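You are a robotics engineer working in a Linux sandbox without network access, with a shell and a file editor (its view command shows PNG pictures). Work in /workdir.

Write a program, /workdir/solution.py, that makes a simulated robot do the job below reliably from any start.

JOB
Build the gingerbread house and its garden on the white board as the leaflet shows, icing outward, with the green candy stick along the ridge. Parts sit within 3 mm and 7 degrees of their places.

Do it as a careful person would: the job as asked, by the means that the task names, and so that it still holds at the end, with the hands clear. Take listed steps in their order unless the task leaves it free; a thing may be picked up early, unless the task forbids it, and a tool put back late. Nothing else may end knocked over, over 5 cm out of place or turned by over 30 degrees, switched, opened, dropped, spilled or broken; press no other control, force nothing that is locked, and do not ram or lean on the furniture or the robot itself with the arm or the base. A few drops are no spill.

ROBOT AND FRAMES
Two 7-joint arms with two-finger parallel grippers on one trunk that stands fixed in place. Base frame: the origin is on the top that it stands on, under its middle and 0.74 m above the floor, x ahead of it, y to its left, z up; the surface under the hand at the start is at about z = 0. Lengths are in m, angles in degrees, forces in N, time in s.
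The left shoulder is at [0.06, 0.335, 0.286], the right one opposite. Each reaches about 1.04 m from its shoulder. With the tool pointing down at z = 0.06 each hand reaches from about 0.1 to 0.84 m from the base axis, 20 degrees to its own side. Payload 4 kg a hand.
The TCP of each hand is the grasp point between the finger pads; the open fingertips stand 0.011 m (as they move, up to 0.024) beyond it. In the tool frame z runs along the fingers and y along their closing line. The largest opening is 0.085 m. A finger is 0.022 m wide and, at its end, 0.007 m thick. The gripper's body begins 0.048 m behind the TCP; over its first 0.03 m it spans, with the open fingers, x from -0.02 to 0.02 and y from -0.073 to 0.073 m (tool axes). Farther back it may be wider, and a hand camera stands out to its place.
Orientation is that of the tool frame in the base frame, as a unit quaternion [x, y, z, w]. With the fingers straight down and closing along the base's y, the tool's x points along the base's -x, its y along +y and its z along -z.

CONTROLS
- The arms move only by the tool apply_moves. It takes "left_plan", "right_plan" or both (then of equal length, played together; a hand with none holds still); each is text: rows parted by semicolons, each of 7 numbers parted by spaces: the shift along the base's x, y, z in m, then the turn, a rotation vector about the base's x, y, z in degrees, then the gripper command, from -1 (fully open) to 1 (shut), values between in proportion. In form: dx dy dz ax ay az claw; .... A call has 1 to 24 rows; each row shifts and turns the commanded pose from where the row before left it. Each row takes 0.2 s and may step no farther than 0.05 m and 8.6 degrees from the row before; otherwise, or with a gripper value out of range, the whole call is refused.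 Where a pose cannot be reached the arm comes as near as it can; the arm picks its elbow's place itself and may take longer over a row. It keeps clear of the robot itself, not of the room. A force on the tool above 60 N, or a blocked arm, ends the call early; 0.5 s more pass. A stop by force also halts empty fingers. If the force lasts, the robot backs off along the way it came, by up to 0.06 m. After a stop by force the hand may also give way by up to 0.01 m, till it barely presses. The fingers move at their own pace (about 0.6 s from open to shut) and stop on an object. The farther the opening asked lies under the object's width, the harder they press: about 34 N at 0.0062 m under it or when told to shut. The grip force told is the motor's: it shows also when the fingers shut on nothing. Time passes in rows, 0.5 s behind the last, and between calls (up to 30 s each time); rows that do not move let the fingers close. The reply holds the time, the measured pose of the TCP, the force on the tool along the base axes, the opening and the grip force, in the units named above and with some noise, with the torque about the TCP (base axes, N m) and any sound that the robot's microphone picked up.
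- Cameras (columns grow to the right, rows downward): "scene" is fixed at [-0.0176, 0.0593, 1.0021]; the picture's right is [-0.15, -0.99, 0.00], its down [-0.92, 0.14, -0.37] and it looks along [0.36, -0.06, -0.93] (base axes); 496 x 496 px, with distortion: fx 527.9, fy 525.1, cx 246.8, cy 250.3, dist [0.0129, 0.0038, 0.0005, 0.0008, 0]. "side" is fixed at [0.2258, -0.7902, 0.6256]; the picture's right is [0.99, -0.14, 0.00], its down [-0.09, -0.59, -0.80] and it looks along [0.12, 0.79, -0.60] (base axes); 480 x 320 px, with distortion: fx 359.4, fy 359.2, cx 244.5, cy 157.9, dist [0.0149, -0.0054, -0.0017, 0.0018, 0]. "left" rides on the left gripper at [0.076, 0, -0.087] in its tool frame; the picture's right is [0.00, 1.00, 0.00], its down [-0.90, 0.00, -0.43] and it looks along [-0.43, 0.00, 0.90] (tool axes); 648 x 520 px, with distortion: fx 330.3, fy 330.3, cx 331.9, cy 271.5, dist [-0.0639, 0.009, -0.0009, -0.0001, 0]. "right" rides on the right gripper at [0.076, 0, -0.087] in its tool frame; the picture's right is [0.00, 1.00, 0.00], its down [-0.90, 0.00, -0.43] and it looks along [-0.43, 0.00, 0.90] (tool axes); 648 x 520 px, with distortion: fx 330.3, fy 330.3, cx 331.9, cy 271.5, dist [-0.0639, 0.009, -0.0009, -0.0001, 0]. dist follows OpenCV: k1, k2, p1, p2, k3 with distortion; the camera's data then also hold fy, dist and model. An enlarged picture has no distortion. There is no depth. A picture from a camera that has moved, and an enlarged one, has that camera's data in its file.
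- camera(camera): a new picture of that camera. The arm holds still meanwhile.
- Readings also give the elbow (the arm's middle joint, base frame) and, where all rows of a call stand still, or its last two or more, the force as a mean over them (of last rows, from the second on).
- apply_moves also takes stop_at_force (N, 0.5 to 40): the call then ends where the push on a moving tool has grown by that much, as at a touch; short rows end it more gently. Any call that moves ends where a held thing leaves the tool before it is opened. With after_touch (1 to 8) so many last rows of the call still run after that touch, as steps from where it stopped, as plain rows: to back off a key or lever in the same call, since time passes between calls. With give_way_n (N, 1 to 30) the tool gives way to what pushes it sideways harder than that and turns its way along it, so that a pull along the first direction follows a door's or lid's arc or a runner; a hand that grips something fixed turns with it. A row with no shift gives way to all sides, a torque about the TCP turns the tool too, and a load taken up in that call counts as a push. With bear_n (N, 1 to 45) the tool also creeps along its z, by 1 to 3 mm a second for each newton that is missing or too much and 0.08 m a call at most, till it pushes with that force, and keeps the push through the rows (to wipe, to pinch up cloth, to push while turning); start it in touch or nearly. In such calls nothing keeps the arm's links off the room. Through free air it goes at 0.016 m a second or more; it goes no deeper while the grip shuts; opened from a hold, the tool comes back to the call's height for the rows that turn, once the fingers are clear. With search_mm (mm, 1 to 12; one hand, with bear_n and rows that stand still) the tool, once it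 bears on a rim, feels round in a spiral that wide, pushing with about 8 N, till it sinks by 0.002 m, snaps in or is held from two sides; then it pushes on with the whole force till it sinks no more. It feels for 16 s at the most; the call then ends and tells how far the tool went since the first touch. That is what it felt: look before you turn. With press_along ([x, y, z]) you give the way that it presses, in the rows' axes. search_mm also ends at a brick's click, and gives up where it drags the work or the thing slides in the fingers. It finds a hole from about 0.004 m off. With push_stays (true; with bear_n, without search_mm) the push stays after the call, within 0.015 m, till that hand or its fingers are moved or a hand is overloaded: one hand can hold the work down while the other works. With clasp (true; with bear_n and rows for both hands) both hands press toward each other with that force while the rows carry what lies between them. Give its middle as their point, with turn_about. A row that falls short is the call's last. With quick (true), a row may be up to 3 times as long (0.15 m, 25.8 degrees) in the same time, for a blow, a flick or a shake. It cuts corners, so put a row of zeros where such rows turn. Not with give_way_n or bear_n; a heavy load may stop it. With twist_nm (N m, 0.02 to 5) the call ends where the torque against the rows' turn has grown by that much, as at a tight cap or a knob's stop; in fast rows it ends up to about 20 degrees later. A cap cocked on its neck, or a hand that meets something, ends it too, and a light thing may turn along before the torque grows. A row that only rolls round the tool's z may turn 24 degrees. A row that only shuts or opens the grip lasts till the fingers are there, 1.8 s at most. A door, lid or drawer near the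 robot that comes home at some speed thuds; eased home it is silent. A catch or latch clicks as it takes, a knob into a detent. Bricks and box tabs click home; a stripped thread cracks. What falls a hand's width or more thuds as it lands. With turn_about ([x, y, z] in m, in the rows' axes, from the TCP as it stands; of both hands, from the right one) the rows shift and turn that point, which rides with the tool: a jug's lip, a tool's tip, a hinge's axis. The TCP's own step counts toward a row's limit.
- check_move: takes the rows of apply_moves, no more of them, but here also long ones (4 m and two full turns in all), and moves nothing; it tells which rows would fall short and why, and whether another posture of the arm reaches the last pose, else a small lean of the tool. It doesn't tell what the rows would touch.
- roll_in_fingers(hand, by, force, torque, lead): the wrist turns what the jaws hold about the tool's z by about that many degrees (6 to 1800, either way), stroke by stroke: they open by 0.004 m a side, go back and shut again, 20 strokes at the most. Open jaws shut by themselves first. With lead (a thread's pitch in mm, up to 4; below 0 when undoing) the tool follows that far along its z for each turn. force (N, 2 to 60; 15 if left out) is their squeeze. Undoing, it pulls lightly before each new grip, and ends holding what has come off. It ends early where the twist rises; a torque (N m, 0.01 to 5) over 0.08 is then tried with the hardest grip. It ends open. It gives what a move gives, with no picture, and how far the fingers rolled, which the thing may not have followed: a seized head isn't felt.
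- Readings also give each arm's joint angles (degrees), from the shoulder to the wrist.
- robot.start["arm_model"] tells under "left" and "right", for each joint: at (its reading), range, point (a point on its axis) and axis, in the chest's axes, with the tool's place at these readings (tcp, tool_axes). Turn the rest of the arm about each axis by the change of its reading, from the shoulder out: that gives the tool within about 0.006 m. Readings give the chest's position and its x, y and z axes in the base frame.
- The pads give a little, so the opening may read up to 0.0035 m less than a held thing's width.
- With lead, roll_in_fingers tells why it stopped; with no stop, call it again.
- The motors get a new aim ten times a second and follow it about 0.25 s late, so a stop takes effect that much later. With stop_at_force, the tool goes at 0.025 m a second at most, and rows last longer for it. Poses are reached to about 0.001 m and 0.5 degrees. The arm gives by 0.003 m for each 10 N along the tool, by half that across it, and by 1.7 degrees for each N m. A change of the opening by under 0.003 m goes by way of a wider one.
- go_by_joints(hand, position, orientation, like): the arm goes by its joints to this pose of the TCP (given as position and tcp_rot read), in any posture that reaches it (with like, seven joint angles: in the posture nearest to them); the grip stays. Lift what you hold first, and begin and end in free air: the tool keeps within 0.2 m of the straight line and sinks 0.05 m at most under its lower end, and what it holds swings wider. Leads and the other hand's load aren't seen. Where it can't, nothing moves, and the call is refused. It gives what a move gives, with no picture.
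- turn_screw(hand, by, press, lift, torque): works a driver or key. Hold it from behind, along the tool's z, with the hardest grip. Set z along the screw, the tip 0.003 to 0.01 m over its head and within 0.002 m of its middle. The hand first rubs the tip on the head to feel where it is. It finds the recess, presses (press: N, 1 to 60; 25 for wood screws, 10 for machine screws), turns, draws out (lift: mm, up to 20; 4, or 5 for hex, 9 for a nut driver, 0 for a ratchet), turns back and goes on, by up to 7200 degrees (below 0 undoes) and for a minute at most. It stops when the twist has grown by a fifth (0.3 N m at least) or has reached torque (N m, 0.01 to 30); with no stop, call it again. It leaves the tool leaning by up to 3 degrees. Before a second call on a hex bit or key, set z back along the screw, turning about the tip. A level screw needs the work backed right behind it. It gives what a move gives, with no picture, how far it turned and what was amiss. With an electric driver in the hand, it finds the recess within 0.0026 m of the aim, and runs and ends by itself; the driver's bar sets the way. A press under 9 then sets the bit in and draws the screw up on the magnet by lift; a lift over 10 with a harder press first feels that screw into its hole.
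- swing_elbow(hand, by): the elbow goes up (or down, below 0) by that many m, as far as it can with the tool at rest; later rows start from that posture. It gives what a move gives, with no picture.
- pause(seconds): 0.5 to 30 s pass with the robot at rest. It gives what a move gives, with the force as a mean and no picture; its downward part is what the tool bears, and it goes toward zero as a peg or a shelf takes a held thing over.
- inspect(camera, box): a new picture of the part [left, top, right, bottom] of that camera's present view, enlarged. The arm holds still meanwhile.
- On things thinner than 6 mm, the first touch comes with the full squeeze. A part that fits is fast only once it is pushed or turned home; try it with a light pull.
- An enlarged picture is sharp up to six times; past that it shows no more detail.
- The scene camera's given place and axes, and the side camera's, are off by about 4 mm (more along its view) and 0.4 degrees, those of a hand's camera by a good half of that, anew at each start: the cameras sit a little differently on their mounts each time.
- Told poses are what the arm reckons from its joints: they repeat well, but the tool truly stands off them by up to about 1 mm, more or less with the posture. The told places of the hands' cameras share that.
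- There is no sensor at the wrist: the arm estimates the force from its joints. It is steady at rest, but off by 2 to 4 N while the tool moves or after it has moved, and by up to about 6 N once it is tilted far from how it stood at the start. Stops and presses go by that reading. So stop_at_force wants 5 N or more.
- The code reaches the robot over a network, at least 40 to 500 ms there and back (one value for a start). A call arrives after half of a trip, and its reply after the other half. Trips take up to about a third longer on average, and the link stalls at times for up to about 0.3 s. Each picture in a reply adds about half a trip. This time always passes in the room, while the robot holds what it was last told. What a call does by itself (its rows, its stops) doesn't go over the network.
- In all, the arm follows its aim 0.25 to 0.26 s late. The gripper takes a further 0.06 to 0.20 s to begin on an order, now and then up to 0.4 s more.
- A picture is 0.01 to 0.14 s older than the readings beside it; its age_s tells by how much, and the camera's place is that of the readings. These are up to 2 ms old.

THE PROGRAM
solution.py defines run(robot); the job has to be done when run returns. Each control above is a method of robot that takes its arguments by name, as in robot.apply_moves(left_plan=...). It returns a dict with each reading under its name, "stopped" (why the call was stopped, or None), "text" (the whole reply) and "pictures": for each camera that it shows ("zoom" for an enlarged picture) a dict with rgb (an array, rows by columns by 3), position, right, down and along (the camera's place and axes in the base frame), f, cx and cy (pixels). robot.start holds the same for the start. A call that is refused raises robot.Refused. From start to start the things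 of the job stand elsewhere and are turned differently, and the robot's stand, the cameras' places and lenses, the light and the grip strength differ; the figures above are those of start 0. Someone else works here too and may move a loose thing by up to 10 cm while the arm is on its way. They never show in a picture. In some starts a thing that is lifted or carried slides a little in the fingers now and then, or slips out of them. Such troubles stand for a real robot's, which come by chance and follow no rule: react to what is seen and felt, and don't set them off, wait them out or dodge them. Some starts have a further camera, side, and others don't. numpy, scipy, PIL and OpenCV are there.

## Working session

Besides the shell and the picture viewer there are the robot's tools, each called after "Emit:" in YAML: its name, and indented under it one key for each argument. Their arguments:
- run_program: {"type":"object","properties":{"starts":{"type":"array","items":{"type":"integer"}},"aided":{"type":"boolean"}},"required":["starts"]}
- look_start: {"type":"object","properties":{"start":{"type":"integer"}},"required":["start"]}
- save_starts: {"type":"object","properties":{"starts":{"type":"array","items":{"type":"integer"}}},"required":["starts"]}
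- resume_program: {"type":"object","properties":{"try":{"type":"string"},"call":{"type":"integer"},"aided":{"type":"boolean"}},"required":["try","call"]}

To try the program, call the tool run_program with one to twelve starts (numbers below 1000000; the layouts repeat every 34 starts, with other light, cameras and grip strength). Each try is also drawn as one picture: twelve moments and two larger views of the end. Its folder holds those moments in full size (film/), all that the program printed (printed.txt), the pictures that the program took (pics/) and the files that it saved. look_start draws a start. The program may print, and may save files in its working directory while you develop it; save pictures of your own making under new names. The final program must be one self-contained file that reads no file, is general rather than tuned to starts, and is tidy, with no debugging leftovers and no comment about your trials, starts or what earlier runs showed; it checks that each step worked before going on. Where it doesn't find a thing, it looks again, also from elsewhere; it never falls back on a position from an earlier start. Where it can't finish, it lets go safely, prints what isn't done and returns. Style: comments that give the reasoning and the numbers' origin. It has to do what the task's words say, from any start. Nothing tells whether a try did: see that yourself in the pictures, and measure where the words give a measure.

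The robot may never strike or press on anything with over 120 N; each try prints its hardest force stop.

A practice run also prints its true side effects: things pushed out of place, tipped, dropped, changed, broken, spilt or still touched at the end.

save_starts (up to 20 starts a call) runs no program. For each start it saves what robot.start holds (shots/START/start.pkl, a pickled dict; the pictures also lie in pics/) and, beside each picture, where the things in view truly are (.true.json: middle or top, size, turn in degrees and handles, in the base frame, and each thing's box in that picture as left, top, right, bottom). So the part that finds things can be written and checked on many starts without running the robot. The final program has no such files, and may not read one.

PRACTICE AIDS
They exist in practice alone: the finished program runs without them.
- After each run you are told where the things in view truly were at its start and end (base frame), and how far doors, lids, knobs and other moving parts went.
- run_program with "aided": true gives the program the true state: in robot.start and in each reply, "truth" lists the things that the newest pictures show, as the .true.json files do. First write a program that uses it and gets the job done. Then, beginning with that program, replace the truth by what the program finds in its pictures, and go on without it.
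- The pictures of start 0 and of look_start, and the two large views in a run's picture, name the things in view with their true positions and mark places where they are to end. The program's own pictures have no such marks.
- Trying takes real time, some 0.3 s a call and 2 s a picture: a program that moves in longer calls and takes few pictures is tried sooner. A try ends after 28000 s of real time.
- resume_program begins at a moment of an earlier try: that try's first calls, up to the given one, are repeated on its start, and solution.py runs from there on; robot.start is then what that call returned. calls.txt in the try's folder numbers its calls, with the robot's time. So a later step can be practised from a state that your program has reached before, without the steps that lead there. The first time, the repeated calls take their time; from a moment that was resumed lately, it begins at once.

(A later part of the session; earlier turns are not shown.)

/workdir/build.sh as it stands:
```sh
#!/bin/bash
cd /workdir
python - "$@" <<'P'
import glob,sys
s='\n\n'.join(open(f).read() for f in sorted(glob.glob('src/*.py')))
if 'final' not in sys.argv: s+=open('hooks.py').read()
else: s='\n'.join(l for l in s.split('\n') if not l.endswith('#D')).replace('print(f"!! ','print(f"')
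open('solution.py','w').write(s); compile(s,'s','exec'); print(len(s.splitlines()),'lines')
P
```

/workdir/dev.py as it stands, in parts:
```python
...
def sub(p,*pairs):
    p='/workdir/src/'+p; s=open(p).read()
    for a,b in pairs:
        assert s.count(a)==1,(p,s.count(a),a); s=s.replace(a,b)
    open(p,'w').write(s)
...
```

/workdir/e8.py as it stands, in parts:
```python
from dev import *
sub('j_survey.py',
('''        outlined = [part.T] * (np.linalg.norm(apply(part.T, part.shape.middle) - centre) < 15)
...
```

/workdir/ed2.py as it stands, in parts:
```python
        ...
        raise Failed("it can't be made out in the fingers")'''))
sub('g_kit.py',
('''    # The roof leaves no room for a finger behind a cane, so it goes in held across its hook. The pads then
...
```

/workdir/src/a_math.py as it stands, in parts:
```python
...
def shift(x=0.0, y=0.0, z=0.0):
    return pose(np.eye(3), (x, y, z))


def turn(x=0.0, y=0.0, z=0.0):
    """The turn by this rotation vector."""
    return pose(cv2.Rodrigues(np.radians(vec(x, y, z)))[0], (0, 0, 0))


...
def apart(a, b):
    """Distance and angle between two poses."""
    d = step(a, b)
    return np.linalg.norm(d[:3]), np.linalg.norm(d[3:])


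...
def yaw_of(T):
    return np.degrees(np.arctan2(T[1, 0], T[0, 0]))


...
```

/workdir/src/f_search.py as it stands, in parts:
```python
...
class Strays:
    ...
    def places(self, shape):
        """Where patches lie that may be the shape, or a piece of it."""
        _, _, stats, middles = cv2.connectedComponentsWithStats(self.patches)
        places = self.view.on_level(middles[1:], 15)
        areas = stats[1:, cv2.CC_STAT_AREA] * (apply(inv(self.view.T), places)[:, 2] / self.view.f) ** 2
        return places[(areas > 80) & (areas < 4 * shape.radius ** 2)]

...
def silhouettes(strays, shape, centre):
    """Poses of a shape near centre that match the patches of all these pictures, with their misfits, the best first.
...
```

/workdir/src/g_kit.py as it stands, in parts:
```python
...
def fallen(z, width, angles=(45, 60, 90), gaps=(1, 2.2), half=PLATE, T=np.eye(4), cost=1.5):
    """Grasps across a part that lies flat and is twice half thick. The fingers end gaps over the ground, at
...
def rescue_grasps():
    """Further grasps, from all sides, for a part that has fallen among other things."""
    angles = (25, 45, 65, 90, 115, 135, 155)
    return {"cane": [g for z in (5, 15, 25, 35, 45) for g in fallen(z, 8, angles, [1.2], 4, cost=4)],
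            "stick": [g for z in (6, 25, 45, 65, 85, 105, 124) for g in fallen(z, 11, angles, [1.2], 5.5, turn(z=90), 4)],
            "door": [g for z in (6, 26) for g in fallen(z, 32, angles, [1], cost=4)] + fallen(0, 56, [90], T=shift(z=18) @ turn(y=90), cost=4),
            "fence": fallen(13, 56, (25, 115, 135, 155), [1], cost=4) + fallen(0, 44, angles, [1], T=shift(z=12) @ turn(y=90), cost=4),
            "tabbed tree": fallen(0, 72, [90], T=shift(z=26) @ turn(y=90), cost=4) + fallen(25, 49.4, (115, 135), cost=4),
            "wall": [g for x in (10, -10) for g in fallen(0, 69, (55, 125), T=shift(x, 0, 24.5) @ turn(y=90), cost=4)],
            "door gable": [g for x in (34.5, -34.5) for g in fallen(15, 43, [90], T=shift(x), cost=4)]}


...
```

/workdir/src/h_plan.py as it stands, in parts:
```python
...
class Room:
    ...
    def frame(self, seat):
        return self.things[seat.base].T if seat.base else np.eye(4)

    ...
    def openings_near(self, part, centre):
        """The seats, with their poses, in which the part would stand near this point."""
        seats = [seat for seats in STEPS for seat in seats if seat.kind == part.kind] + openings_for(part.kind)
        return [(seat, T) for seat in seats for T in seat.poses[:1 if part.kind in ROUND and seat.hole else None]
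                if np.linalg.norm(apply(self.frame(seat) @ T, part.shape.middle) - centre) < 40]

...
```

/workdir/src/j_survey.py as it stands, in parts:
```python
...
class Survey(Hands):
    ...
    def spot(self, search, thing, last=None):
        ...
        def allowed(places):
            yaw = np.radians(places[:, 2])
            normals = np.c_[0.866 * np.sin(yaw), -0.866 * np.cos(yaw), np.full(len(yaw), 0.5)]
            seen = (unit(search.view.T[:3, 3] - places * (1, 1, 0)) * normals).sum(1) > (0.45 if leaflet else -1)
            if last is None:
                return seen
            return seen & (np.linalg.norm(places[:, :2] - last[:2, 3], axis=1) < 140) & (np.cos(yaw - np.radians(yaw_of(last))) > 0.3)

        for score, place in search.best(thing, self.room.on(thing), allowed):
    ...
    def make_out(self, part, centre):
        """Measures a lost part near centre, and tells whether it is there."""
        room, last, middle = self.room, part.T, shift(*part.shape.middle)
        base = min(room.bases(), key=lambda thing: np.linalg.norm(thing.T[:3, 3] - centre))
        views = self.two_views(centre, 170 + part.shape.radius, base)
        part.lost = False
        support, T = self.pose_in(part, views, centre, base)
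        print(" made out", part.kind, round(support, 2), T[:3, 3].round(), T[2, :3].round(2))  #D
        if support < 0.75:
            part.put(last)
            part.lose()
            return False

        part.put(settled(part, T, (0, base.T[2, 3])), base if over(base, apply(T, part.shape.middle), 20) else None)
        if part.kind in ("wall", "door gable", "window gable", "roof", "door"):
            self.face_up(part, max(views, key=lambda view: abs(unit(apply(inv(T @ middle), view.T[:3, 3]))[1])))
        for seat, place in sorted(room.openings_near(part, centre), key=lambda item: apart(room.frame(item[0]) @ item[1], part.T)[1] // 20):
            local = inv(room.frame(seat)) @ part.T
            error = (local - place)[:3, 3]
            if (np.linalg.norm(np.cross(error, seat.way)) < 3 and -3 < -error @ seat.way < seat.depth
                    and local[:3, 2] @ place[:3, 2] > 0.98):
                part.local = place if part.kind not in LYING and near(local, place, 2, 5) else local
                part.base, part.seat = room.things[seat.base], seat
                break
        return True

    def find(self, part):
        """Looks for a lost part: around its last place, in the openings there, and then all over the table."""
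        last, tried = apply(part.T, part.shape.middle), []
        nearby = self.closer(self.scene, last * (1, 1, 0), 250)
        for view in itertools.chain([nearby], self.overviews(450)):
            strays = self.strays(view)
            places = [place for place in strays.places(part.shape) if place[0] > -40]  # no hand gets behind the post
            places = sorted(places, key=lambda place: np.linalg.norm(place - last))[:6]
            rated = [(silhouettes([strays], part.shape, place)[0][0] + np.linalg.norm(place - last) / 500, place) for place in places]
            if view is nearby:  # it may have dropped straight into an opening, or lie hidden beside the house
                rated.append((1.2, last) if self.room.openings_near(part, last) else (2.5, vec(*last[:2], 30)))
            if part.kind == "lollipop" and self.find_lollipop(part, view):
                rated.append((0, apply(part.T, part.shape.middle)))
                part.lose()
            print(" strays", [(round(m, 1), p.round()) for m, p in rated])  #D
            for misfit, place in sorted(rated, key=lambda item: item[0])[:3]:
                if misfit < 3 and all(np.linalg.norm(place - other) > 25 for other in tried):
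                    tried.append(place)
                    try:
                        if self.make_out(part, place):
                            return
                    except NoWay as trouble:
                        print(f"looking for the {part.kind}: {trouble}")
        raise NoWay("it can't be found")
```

```bash
cd /workdir && export OMP_NUM_THREADS=1; python - <<'P'
from dev import *
sub('g_kit.py',
('''            "door": [g for z in (6, 26) for g in fallen(z, 32, angles, [1], cost=4)] + fallen(0, 56, [90], T=shift(z=18) @ turn(y=90), cost=4),
''','''            "door": ([g for z in (6, 26) for g in fallen(z, 32, angles, [1], cost=4)]
                     + fallen(0, 56, [90], T=shift(z=18) @ turn(y=90), cost=4)),
'''),
('''            "fence": fallen(13, 56, (25, 115, 135, 155), [1], cost=4) + fallen(0, 44, angles, [1], T=shift(z=12) @ turn(y=90), cost=4),
''','''            "fence": (fallen(13, 56, (25, 115, 135, 155), [1], cost=4)
                      + fallen(0, 44, angles, [1], T=shift(z=12) @ turn(y=90), cost=4)),
'''))
sub('j_survey.py',
('''            return seen & (np.linalg.norm(places[:, :2] - last[:2, 3], axis=1) < 140) & (np.cos(yaw - np.radians(yaw_of(last))) > 0.3)
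''','''            nearby = np.linalg.norm(places[:, :2] - last[:2, 3], axis=1) < 140
            return seen & nearby & (np.cos(yaw - np.radians(yaw_of(last))) > 0.3)
'''),
('''        for seat, place in sorted(room.openings_near(part, centre), key=lambda item: apart(room.frame(item[0]) @ item[1], part.T)[1] // 20):
''','''        openings = room.openings_near(part, centre)
        for seat, place in sorted(openings, key=lambda item: apart(room.frame(item[0]) @ item[1], part.T)[1] // 20):
'''),
('''            rated = [(silhouettes([strays], part.shape, place)[0][0] + np.linalg.norm(place - last) / 500, place) for place in places]
''','''            rated = [(silhouettes([strays], part.shape, place)[0][0] + np.linalg.norm(place - last) / 500, place)
                     for place in places]
'''))
P
./build.sh final; mkdir -p bak/src_16 && cp src/*.py bak/src_16/; sed -n 100,135p mock.py; (time timeout 400 python mock.py 5 2>&1 | tail -8 | cut -c1-200) > m5.txt 2>&1 & (time timeout 400 python mock.py 20 drop:3 slide:7 move:9 2>&1 | tail -8 | cut -c1-200) > m20.txt 2>&1; wait; cat m5.txt m20.txt
```

```text
2681 lines
                for y in (-3.5,3.5)[:2 if 'tree' in t.kind or t.kind=='fence' else 1]:
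                    for z in (12,22): ice.block((-10,y-.3,z+t.shape.middle[2]-17),(10,y+.3,z+t.shape.middle[2]-14),'white')
                bodies.append((ice.finish(),t.T))
        near,which,mat=D.render(v,[(sh,E@T) for sh,T in bodies])
        im=np.array([c[0] for c in D.COLOURS.values()],np.float32)[mat]
        gy,gx=np.gradient(near); n=np.dstack([gx*v.f,gy*v.f,near+1e-9]); im*=np.where(which<0,1,.85+.15*unit(n)@unit(vec(.5,.6,.6)))[...,None]
        for j,(sh,T) in enumerate(bodies):
            for m in sh.marks:
                k=np.zeros(which.shape,np.uint8); cv2.fillPoly(k,[np.round(np.clip(v.project(apply(T,m)),-9e3,9e3)*16).astype(np.int32)],1,shift=4); im[(k>0)&(which==j)]*=.4
        p['rgb']=np.clip(cv2.GaussianBlur(cv2.resize(im,None,fx=.5,fy=.5,interpolation=cv2.INTER_AREA),(0,0),.6)+s.rng.normal(0,1.5,p['rgb'].shape),0,255).astype(np.uint8); return p
    def camera(s,camera): return {'pictures':{camera:s.picture(camera)},'text':''}
    def inspect(s,camera,box): return {'pictures':{'zoom':s.picture(camera,box)},'text':''}
if __name__=='__main__':
    n=int(sys.argv[1]); d=f'/workdir/runs/999_start{n}'; shutil.rmtree(d,ignore_errors=True); os.makedirs(d); os.chdir(d)
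    R=Mock(n,sys.argv[2:]); M=types.ModuleType('solution'); exec(compile(open('/workdir/solution.py').read(),'solution.py','exec'),M.__dict__)
    if 'ONLY' in os.environ:
        keep=os.environ['ONLY'].split(','); M.STEPS[:]=[g for g in M.STEPS if any(k in s.name for s in g for k in keep)]
    M.run(R); B=R.w.things['board']; bad=[]
    for g in M.STEPS:
        for seat in g:
            e=min((D.apart(B.T@T@shift(*p.shape.middle),p.T@shift(*p.shape.middle))[0] for p in R.w.parts if p.kind==seat.kind for T in seat.poses))
            if e>2.5: bad.append((seat.name,round(e,1),[(inv(B.T)@p.T@shift(*p.shape.middle))[:3,3].round(1) for p in R.w.parts if p.kind==seat.kind]))
    print('mock',n,'clock',round(R.clock),'bad',bad)
mock: collision right -6.9 at 393
mock: collision right -2.1 at 628
the house and its garden are built
mock 5 clock 645 bad [('door', np.float64(2.8), [array([-25. , -28.5,  15.6])])]

real	1m4.134s
user	1m1.547s
sys	0m2.375s
mock: dropped window gable [345. 337.   3.] [ 0. -1.  0.]
window gable: it slipped out of the fingers
window gable: no arm can take it to its place
not done: window gable, door gable, door, tabbed tree half, pointed tree half, left roof, right roof, candy stick, left fence, right fence, left cane, right cane, lollipop
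mock 20 clock 189 bad [('window gable', np.float64(443.2), [array([  77.5, -355.6,  -16.7])]), ('door gable', np.float64(208.4), [array([  60.6, -209.8,   43.8])]), ('door', np.float64(391.8), [array(

real	0m27.960s
user	0m26.714s
sys	0m0.544s
```

```bash
cd /workdir && cat src/b_shapes.py src/c_kin.py | cut -c1-200 | head -330
```

```text
# ---------------------------------------------------------------- the kit
# All sizes were measured in close pictures of the parts. A plate's frame has x along it, z up from the
# line that it rests on, and its iced face looking along -y.

COLOURS = {"table": [(88, 112, 86)], "board": [(195, 190, 180)], "wood": [(170, 128, 72)], "ginger": [(130, 76, 38)],
           "white": [(195, 195, 190), (125, 120, 112)], "yellow": [(205, 160, 25)], "paper": [(190, 178, 155)],
           "tree": [(130, 76, 38), (53, 115, 57)], "red": [(145, 28, 28)], "dark": [(40, 40, 40)], "pad": [(100, 98, 98)],
           "red candy": [(175, 135, 130), (135, 40, 35), (195, 180, 170)], "green candy": [(195, 195, 190), (45, 110, 55)],
           "room": [(60, 50, 45), (190, 190, 190), (70, 80, 120)]}
MATERIALS = list(COLOURS)
PLATE = 3.3  # half of a plate's thickness


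class Shape:
    """Flat faces for drawing, with their edges for fitting, and boxes for keeping clear of it."""

    def __init__(self):
        self.faces, self.boxes, self.marks = [], [], []

    def prism(self, loops, half, material, T=np.eye(4)):
        """An outline in x and z (anticlockwise; holes after it, clockwise), this thick along y."""
        near, far = ([apply(T, np.insert(np.array(loop, float), 1, y, 1)) for loop in loops] for y in (-half, half))
        self.faces += [(near, material), ([loop[::-1] for loop in far], material)]
        for a, b in zip(near, far):
            self.faces += [([np.array([a[k], a[k - 1], b[k - 1], b[k]])], material) for k in range(len(a))]
        return self

    def block(self, low, high, material, T=np.eye(4)):
        loop = [(low[0], low[2]), (high[0], low[2]), (high[0], high[2]), (low[0], high[2])]
        return self.prism([loop], (high[1] - low[1]) / 2, material, T @ shift(y=(high[1] + low[1]) / 2))

    def tube(self, path, radii, material, T=np.eye(4), sides=14):
        """A round body along a path in x and z."""
        path = np.insert(np.array(path, float), 1, 0, 1)
        across = np.cross(vec(0, 1, 0), unit(np.gradient(path, axis=0)))
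        angles = np.linspace(0, 2 * np.pi, sides, endpoint=False)[:, None]
        rings = [apply(T, p + r * (np.cos(angles) * u + np.sin(angles) * vec(0, 1, 0)))
                 for p, u, r in zip(path, across, np.broadcast_to(radii, len(path)))]
        return self.loft(rings, material)

    def loft(self, rings, material):
        """A skin over a row of rings, which run anticlockwise as seen from the last one."""
        self.faces += [([rings[0][::-1]], material), ([rings[-1]], material)]
        for a, b in zip(rings, rings[1:]):
            self.faces += [([np.array([a[k - 1], a[k], b[k], b[k - 1]])], material) for k in range(len(a))]
        return self

    def box(self, low, high, T=np.eye(4)):
        self.boxes.append((T @ shift(*np.add(low, high) / 2), np.subtract(high, low) / 2))
        return self

    def slabs(self, *spans):
        """Boxes of a plate's thickness, each given as half width, bottom and top."""
        for half, bottom, top in spans:
            self.box((-half, -PLATE, bottom), (half, PLATE, top))
        return self

    def scaled(self, factors):
        shape = Shape()
        shape.faces = [([loop * factors for loop in loops], material) for loops, material in self.faces]
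        shape.boxes = self.boxes
        return shape.finish()

    def finish(self):
        self.normals = np.array([unit(np.cross(f[0], np.roll(f[0], -1, 0)).sum(0)) for f, _ in self.faces])
        self.offsets = np.array([n @ f[0][0] for n, (f, _) in zip(self.normals, self.faces)])
        self.materials = np.array([MATERIALS.index(m) for _, m in self.faces])
        found = {}
        for i, (loops, _) in enumerate(self.faces):
            for loop in loops:
                for a, b in zip(loop, np.roll(loop, -1, 0)):
                    found.setdefault(frozenset((tuple(a.round(3)), tuple(b.round(3)))), []).append((a, b, i))
        pairs = [e for e in found.values() if len(e) == 2]
        self.edges = np.array([e[0][:2] for e in pairs])
        self.edge_faces = np.array([(e[0][2], e[1][2]) for e in pairs])
        self.sharp = (self.normals[self.edge_faces[:, 0]] * self.normals[self.edge_faces[:, 1]]).sum(1) < 0.6
        self.corners = np.unique(self.edges.reshape(-1, 3), axis=0)
        self.middle = (self.corners.min(0) + self.corners.max(0)) / 2
        self.radius = np.linalg.norm(self.corners - self.middle, axis=1).max()
        return self


def mirrored(half):
    """The whole outline from its right half, given from the bottom up."""
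    left = [(-x, z) for x, z in half[::-1] if x > 0]
    return list(half) + left


def arc(x, z, radius, start, end, count):
    angles = np.radians(np.linspace(start, end, count))
    return list(zip(x + radius * np.cos(angles), z + radius * np.sin(angles)))


def rounded(x, z, radius, middle=0.0):
    """A rectangle of these half sizes with round corners."""
    return mirrored(arc(x - radius, middle - z + radius, radius, -90, 0, 4)
                    + arc(x - radius, middle + z - radius, radius, 0, 90, 4))


def tab(half):
    return [(half - 1.5, -10), (half, -8), (half, 0)]


APEX = 105.5  # the gables' peak over the board; their slopes fall at 45 degrees
SLOPE = shift(z=APEX) @ turn(y=45)  # x down the right-hand slope, z out of it


def gable(doorway):
    lug = apply(SLOPE, vec((61, 0, 0), (61, 0, 7.5), (59.5, 0, 10), (48.5, 0, 10), (47, 0, 7.5), (47, 0, 0)))
    half = [(35, 0), (36.2, 2.5), (36.2, 29.5), (43.8, 29.5), (43.8, 2.5), (45, 0), (56, 0), (56, APEX - 56)]
    half = doorway + half + [(x, z) for x, _, z in lug] + [(0, APEX)]
    shape = Shape().prism([mirrored(half)], PLATE, "ginger").slabs((56, 0, APEX - 56))
    shape.box((0, -PLATE, -66), (66, PLATE, 0), SLOPE)
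    for side in (np.eye(4), turn(z=180)):
        shape.box((60, -PLATE, -30), (79, PLATE, 0), side @ SLOPE).box((47, -PLATE, 0), (61, PLATE, 10), side @ SLOPE)
    return shape.finish()


def kit():
    boughs = [(31, 0), (31, 4), (19, 24.2), (24.7, 24.2), (14, 45), (18.7, 45)]
    wall = tab(25) + [(60, 0), (60, 59), (50, 59), (48.8, 56.5), (48.8, 29.5), (41.2, 29.5), (41.2, 56.5), (40, 59)]
    fence = tab(18) + [(28, 0), (28, 26), (21, 34), (14, 26), (7, 34), (0, 26)]
    tabbed = tab(15) + boughs + [(9.6, 62), (5, 62), (3.8, 59.5), (3.8, 31)]
    pointed = [(3.8, 31), (3.8, 2.5), (5, 0)] + boughs + [(0, 80)]
    lug_holes = [[(x - 4.2, 29), (x - 4.2, 44.4), (x + 4.2, 44.4), (x + 4.2, 29)] for x in (-45, 45)]
    hook = [(11 - x, z) for x, z in arc(0, 65.5, 11, 0, 185, 9)] + [(21.7, 62), (21.5, 59)]
    ball = np.radians(np.linspace(11, 172, 11))
    return {
        "wall": Shape().prism([mirrored(wall)], PLATE, "ginger").slabs((60, 0, 59), (25, -10, 0)).finish(),
        "door gable": gable(arc(0, 28, 13, 84, 0, 6) + [(13, 0)]),
        "window gable": gable([]),
        "roof": Shape().prism([rounded(68, 45, 3, 45)] + lug_holes, PLATE, "ginger").slabs((68, 0, 90)).finish(),
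        "door": Shape().prism([mirrored(tab(11) + [(16, 0)] + arc(0, 30, 16, 0, 82, 6))], PLATE, "ginger")
                       .prism([mirrored([(13.1, 2)] + arc(0, 30, 13.1, 0, 82, 6))], 0.1, "red", shift(y=-PLATE - 0.1))
                       .slabs((16, 0, 38), (11, -10, 46)).finish(),
        "fence": Shape().prism([mirrored(fence)], PLATE, "ginger").slabs((28, 0, 34), (18, -10, 0)).finish(),
        "tabbed tree": Shape().prism([mirrored(tabbed)], PLATE, "tree")
                              .slabs((15, -10, 0), (31, 0, 14), (25, 14, 34), (19, 34, 53), (14, 53, 62)).finish(),
        "pointed tree": Shape().prism([mirrored(pointed)], PLATE, "tree")
                               .slabs((31, 0, 14), (25, 14, 34), (19, 34, 53), (14, 53, 66), (7, 66, 80)).finish(),
        # The round parts stand on their origin. A cane's hook points along x.
        "cane": Shape().tube([(0, 0), (0, 63.5)] + hook, [4, 4] + [4.2] * 10 + [3.7], "red candy")
                       .box((-4, -4, 0), (4, 4, 70)).box((-4, -4, 59), (26.2, 4, 81)).finish(),
        "stick": Shape().tube([(0, 0), (0, 130)], 5.5, "green candy").box((-5.5, -5.5, 0), (5.5, 5.5, 130)).finish(),
        "lollipop": Shape().tube([(0, 0), (0, 54.8)], 2.5, "white")
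                           .tube([(0, z) for z in 67 - 12.5 * np.cos(ball)], 12.5 * np.sin(ball), "yellow")
                           .box((-2.5, -2.5, 0), (2.5, 2.5, 55)).box((-12, -12, 55), (12, 12, 79)).finish(),
    }


# The openings in the board and the racks. Slots: middle, yaw and half length. Holes: middle and radius.
SLOTS = {"board": [(-65, 25, 90, 25.6), (15, 25, 90, 25.6), (85, 35, 0, 15.6), (-25, -30, 0, 11.6),
                   (-79, -82, 0, 18.6), (29, -82, 0, 18.6)],
         "large rack": [(0, 46 * k - 115, 0, half) for k, half in enumerate((25.6, 25.6, 56.6, 56.6, 68.6, 68.6))],
         "small rack": [(-30, 46 * k - 115, 0, half) for k, half in enumerate((11.6, 18.6, 18.6, 15.6, 31.6))]}
HOLES = {"board": [(-55, -58, 4.4), (5, -58, 4.4), (95, -60, 3)], "large rack": [],
         "small rack": [(45, -110, 3), (45, -50, 4.4), (45, 10, 4.4), (45, 70, 6)]}
REST_HEIGHT = {"board": 20, "large rack": 22, "small rack": 22, "leaflet": 0}


def slab(kind, half_x, half_y, radius, fillet, material):
    """The board or a rack, with its corners and edges rounded; its origin is the middle of its top."""
    height = REST_HEIGHT[kind]
    profile = arc(-fillet, fillet - height, fillet, -90, 0, 4) + arc(-fillet, -fillet, fillet, 0, 90, 4)
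    shape = Shape().loft([np.insert(rounded(half_x + out, half_y + out, radius + out), 2, z, 1) for out, z in profile], material)
    # The openings look dark from the foot of their 1.2 mm chamfer on.
    shape.marks = [apply(flat(x, y, yaw, -1.2), vec((-1, -1, 0), (1, -1, 0), (1, 1, 0), (-1, 1, 0)) * (half, 3.8, 0))
                   for x, y, yaw, half in SLOTS[kind]]
    shape.marks += [np.insert(np.array(arc(x, y, r, 0, 330, 12)), 2, -1.2, 1) for x, y, r in HOLES[kind]]
    return shape.box((-half_x, -half_y, -height), (half_x, half_y, 0)).finish()


SHAPES = kit()
SHAPES["board"] = slab("board", 130, 100, 5, 2, "board")
SHAPES["large rack"] = slab("large rack", 80, 135, 4, 1, "wood")
SHAPES["small rack"] = slab("small rack", 75, 135, 4, 1, "wood")
# The leaflet is A3 and leans back by 30 degrees on a stand; its origin is the middle of its lower edge.
SHAPES["leaflet"] = (Shape().block((-210, 0, 0), (210, 4, 297), "paper", turn(x=-30))
                     .box((-210, 0, 0), (210, 6, 297), turn(x=-30)).box((-210, 140, 0), (210, 200, 240))
                     .box((-210, 70, 0), (210, 140, 120)).finish())

# Where the kit's parts stand in the racks: in a row 46 mm apart, on their shoulders or 11 mm deep.
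RACK_PLACES = {
    "large rack": [("wall", shift(0, -115)), ("wall", shift(0, -69)),
                   ("door gable", shift(0, -23, -11)), ("window gable", shift(0, 23, -11)),
                   ("roof", shift(0, 69, -11)), ("roof", shift(0, 115, -11))],
    "small rack": [("door", shift(-30, -115)), ("fence", shift(-30, -69)), ("fence", shift(-30, -23)),
                   ("tabbed tree", shift(-30, 23)), ("pointed tree", shift(-30, 69, -11)),
                   ("cane", flat(45, -50, 90, -18) @ turn(y=2.5)), ("cane", flat(45, 10, 90, -18) @ turn(y=2.5)),
                   ("stick", shift(45, 70, -18))],
}


def finger_tip(width):
    """How far the fingertips stand beyond the TCP: each finger swings on a link 57.1 mm long."""
    return np.sqrt(57.1 ** 2 - (width / 2 - 5) ** 2) - 32.5


def finger_links(width):
    """The inner and the outer link of the finger on the +y side: a frame with z along it, length and half width."""
    inner, tip = width / 2, finger_tip(width)
    elbow = (np.interp(width, (0, 25, 85), (55, 58, 61)), np.interp(width, (0, 25, 85), (-60, -66, -85)))
    for a, b, half in (((inner + 8.2, tip - 43), (13.2, -75), 19), ((inner + 25, tip - 49), elbow, 7.5)):
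        y, z = np.subtract(b, a)
        yield shift(0, *a) @ turn(x=np.degrees(np.arctan2(-y, z))), np.hypot(y, z), half


def finger_pads(width):
    shape, tip = Shape(), finger_tip(width)
    outline = mirrored([(11, tip - 37.5)] + arc(6, tip - 5, 5, 0, 90, 4))
    for side in (1, -1):
        shape.prism([outline], 0.5, "dark", shift(y=side * (width / 2 + 0.5)))
        shape.prism([outline], 2.8, "pad", shift(y=side * (width / 2 + 3.81)))
    return shape.finish()


def finger_bodies(width):
    """What else of the gripper its own camera sees; drawn a little large, since it only hides things."""
    shape, inner, tip = Shape(), width / 2, finger_tip(width)
    for side in (np.eye(4), turn(z=180)):
        shape.block((-8, inner + 6.5, tip - 45), (8, inner + 14, tip - 6), "dark", side)
        shape.block((-8, inner + 6.5, tip - 56), (8, inner + 31, tip - 38), "dark", side)
        for frame, length, half in finger_links(width):
            shape.block((-half, -7, -6), (half, 7, length + 6), "dark", side @ frame)
    return shape.block((-14, -25, -70), (14, 25, -45), "dark").finish()
# ---------------------------------------------------------------- the arms' kinematics

class Chain:
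    """One arm, from robot.start["arm_model"]. Every method works on a whole batch."""

    def __init__(self, model, chest):
        self.limits = np.array(model["range"], float)
        points = apply(chest, 1000 * np.array(model["point"]))
        axes = unit(np.array(model["axis"]) @ chest[:3, :3].T)
        tool = chest @ pose(Rotation.from_matrix(np.array(model["tool_axes"]).T).as_matrix(),
                            1000 * np.array(model["tcp"]))
        # Turn each joint back to zero, where the arm points straight up.
        for j, angle in enumerate(model["at"]):
            back = shift(*points[j]) @ turn(*(-angle * axes[j])) @ shift(*-points[j])
            points[j + 1:], axes[j + 1:] = apply(back, points[j + 1:]), axes[j + 1:] @ back[:3, :3].T
            tool = back @ tool
        self.points, self.axes, self.tool = points, axes, tool
        self.signs = np.sign(axes[:, 1] + axes[:, 2])
        self.shoulder = points[1]
        self.upper, self.fore = points[3, 2] - points[1, 2], points[5, 2] - points[3, 2]
        self.hand = tool[2, 3] - points[5, 2]

    def forward(self, q):
        """Tool poses, and each joint's point and axis, for the postures q."""
        q = np.radians(np.atleast_2d(q))
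        R, t = np.tile(np.eye(3), (len(q), 1, 1)), np.zeros((len(q), 3))
        points, axes = np.empty((len(q), 7, 3)), np.empty((len(q), 7, 3))
        for j in range(7):
            points[:, j], axes[:, j] = R @ self.points[j] + t, R @ self.axes[j]
            R = R @ turns_about(self.axes[j], q[:, j])
            t = points[:, j] - R @ self.points[j]
        T = np.tile(np.eye(4), (len(q), 1, 1))
        T[:, :3, :3], T[:, :3, 3] = R @ self.tool[:3, :3], R @ self.tool[:3, 3] + t
        return T, points, axes

    def refine(self, q, goals, rounds=4):
        """The postures nearest to q that reach the goals, and whether they do."""
        q = np.array(q, float)
        for k in range(rounds + 1):
            T, points, axes = self.forward(q)
            spin = np.cross(T[:, :3, :3], goals[:, :3, :3], axis=1).sum(2) / 2
            error = np.c_[(goals[:, :3, 3] - T[:, :3, 3]) / self.hand, spin]
            if k < rounds:
                J = np.concatenate([np.cross(axes, T[:, None, :3, 3] - points) / self.hand, axes], 2)
                gain = np.linalg.solve(J.transpose(0, 2, 1) @ J + 1e-3 * np.eye(6), error[..., None])
                q += np.degrees(J @ gain)[..., 0]
        return q, np.abs(error).max(1) < 0.005

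    def slack(self, q):
        """Degrees left to the nearest joint limit."""
        return np.minimum(q - self.limits[:, 0], self.limits[:, 1] - q).min(-1)

    def postures(self, goals, swivels=(0, 25, -25, 50, -50, 75, -75)):
        """All postures that roughly reach the goals, with the number of the goal that each belongs to.

        The closed form for a ball-jointed shoulder and wrist gives them for each swivel of the elbow
        (0 is straight up); refine then takes care of the real arm's small offsets.
        """
        index = np.repeat(np.arange(len(goals)), len(swivels))
        swivel = np.radians(np.tile(swivels, len(goals)))[:, None]
        line = goals[index, :3, 3] - self.hand * goals[index, :3, 2] - self.shoulder
        reach, along = np.linalg.norm(line, axis=1, keepdims=True), unit(line)
        up = unit(vec(0, 0, 1) - along * along[:, 2:])
        out = up * np.cos(swivel) + np.cross(along, up) * np.sin(swivel)
        cos = np.clip((self.upper ** 2 + reach ** 2 - self.fore ** 2) / (2 * self.upper * reach), -1, 1)
        upper = along * cos + out * np.sqrt(1 - cos ** 2)
        hinge = np.cross(out, along)
        bend = np.arccos(np.clip((unit(line - self.upper * upper) * upper).sum(1), -1, 1))
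        shoulder = np.stack([np.cross(hinge, upper), hinge, upper], 2)
        forearm = shoulder @ turns_about(vec(0, 1, 0), bend)
        wrist = forearm.transpose(0, 2, 1) @ goals[index, :3, :3] @ self.tool[:3, :3].T

        def zyz(R, side):
            return np.c_[np.arctan2(side * R[:, 1, 2], side * R[:, 0, 2]),
                         side * np.arccos(np.clip(R[:, 2, 2], -1, 1)),
                         np.arctan2(side * R[:, 2, 1], -side * R[:, 2, 0])]

        sides = list(itertools.product((1, -1), repeat=2))
        q = np.degrees(np.vstack([np.c_[zyz(shoulder, a), bend, zyz(wrist, b)] for a, b in sides])) * self.signs
        index = np.tile(index, len(sides))
        keep = (self.slack(q) > 2) & np.tile(cos[:, 0] < 0.995, len(sides))
        return q[keep], index[keep]
```

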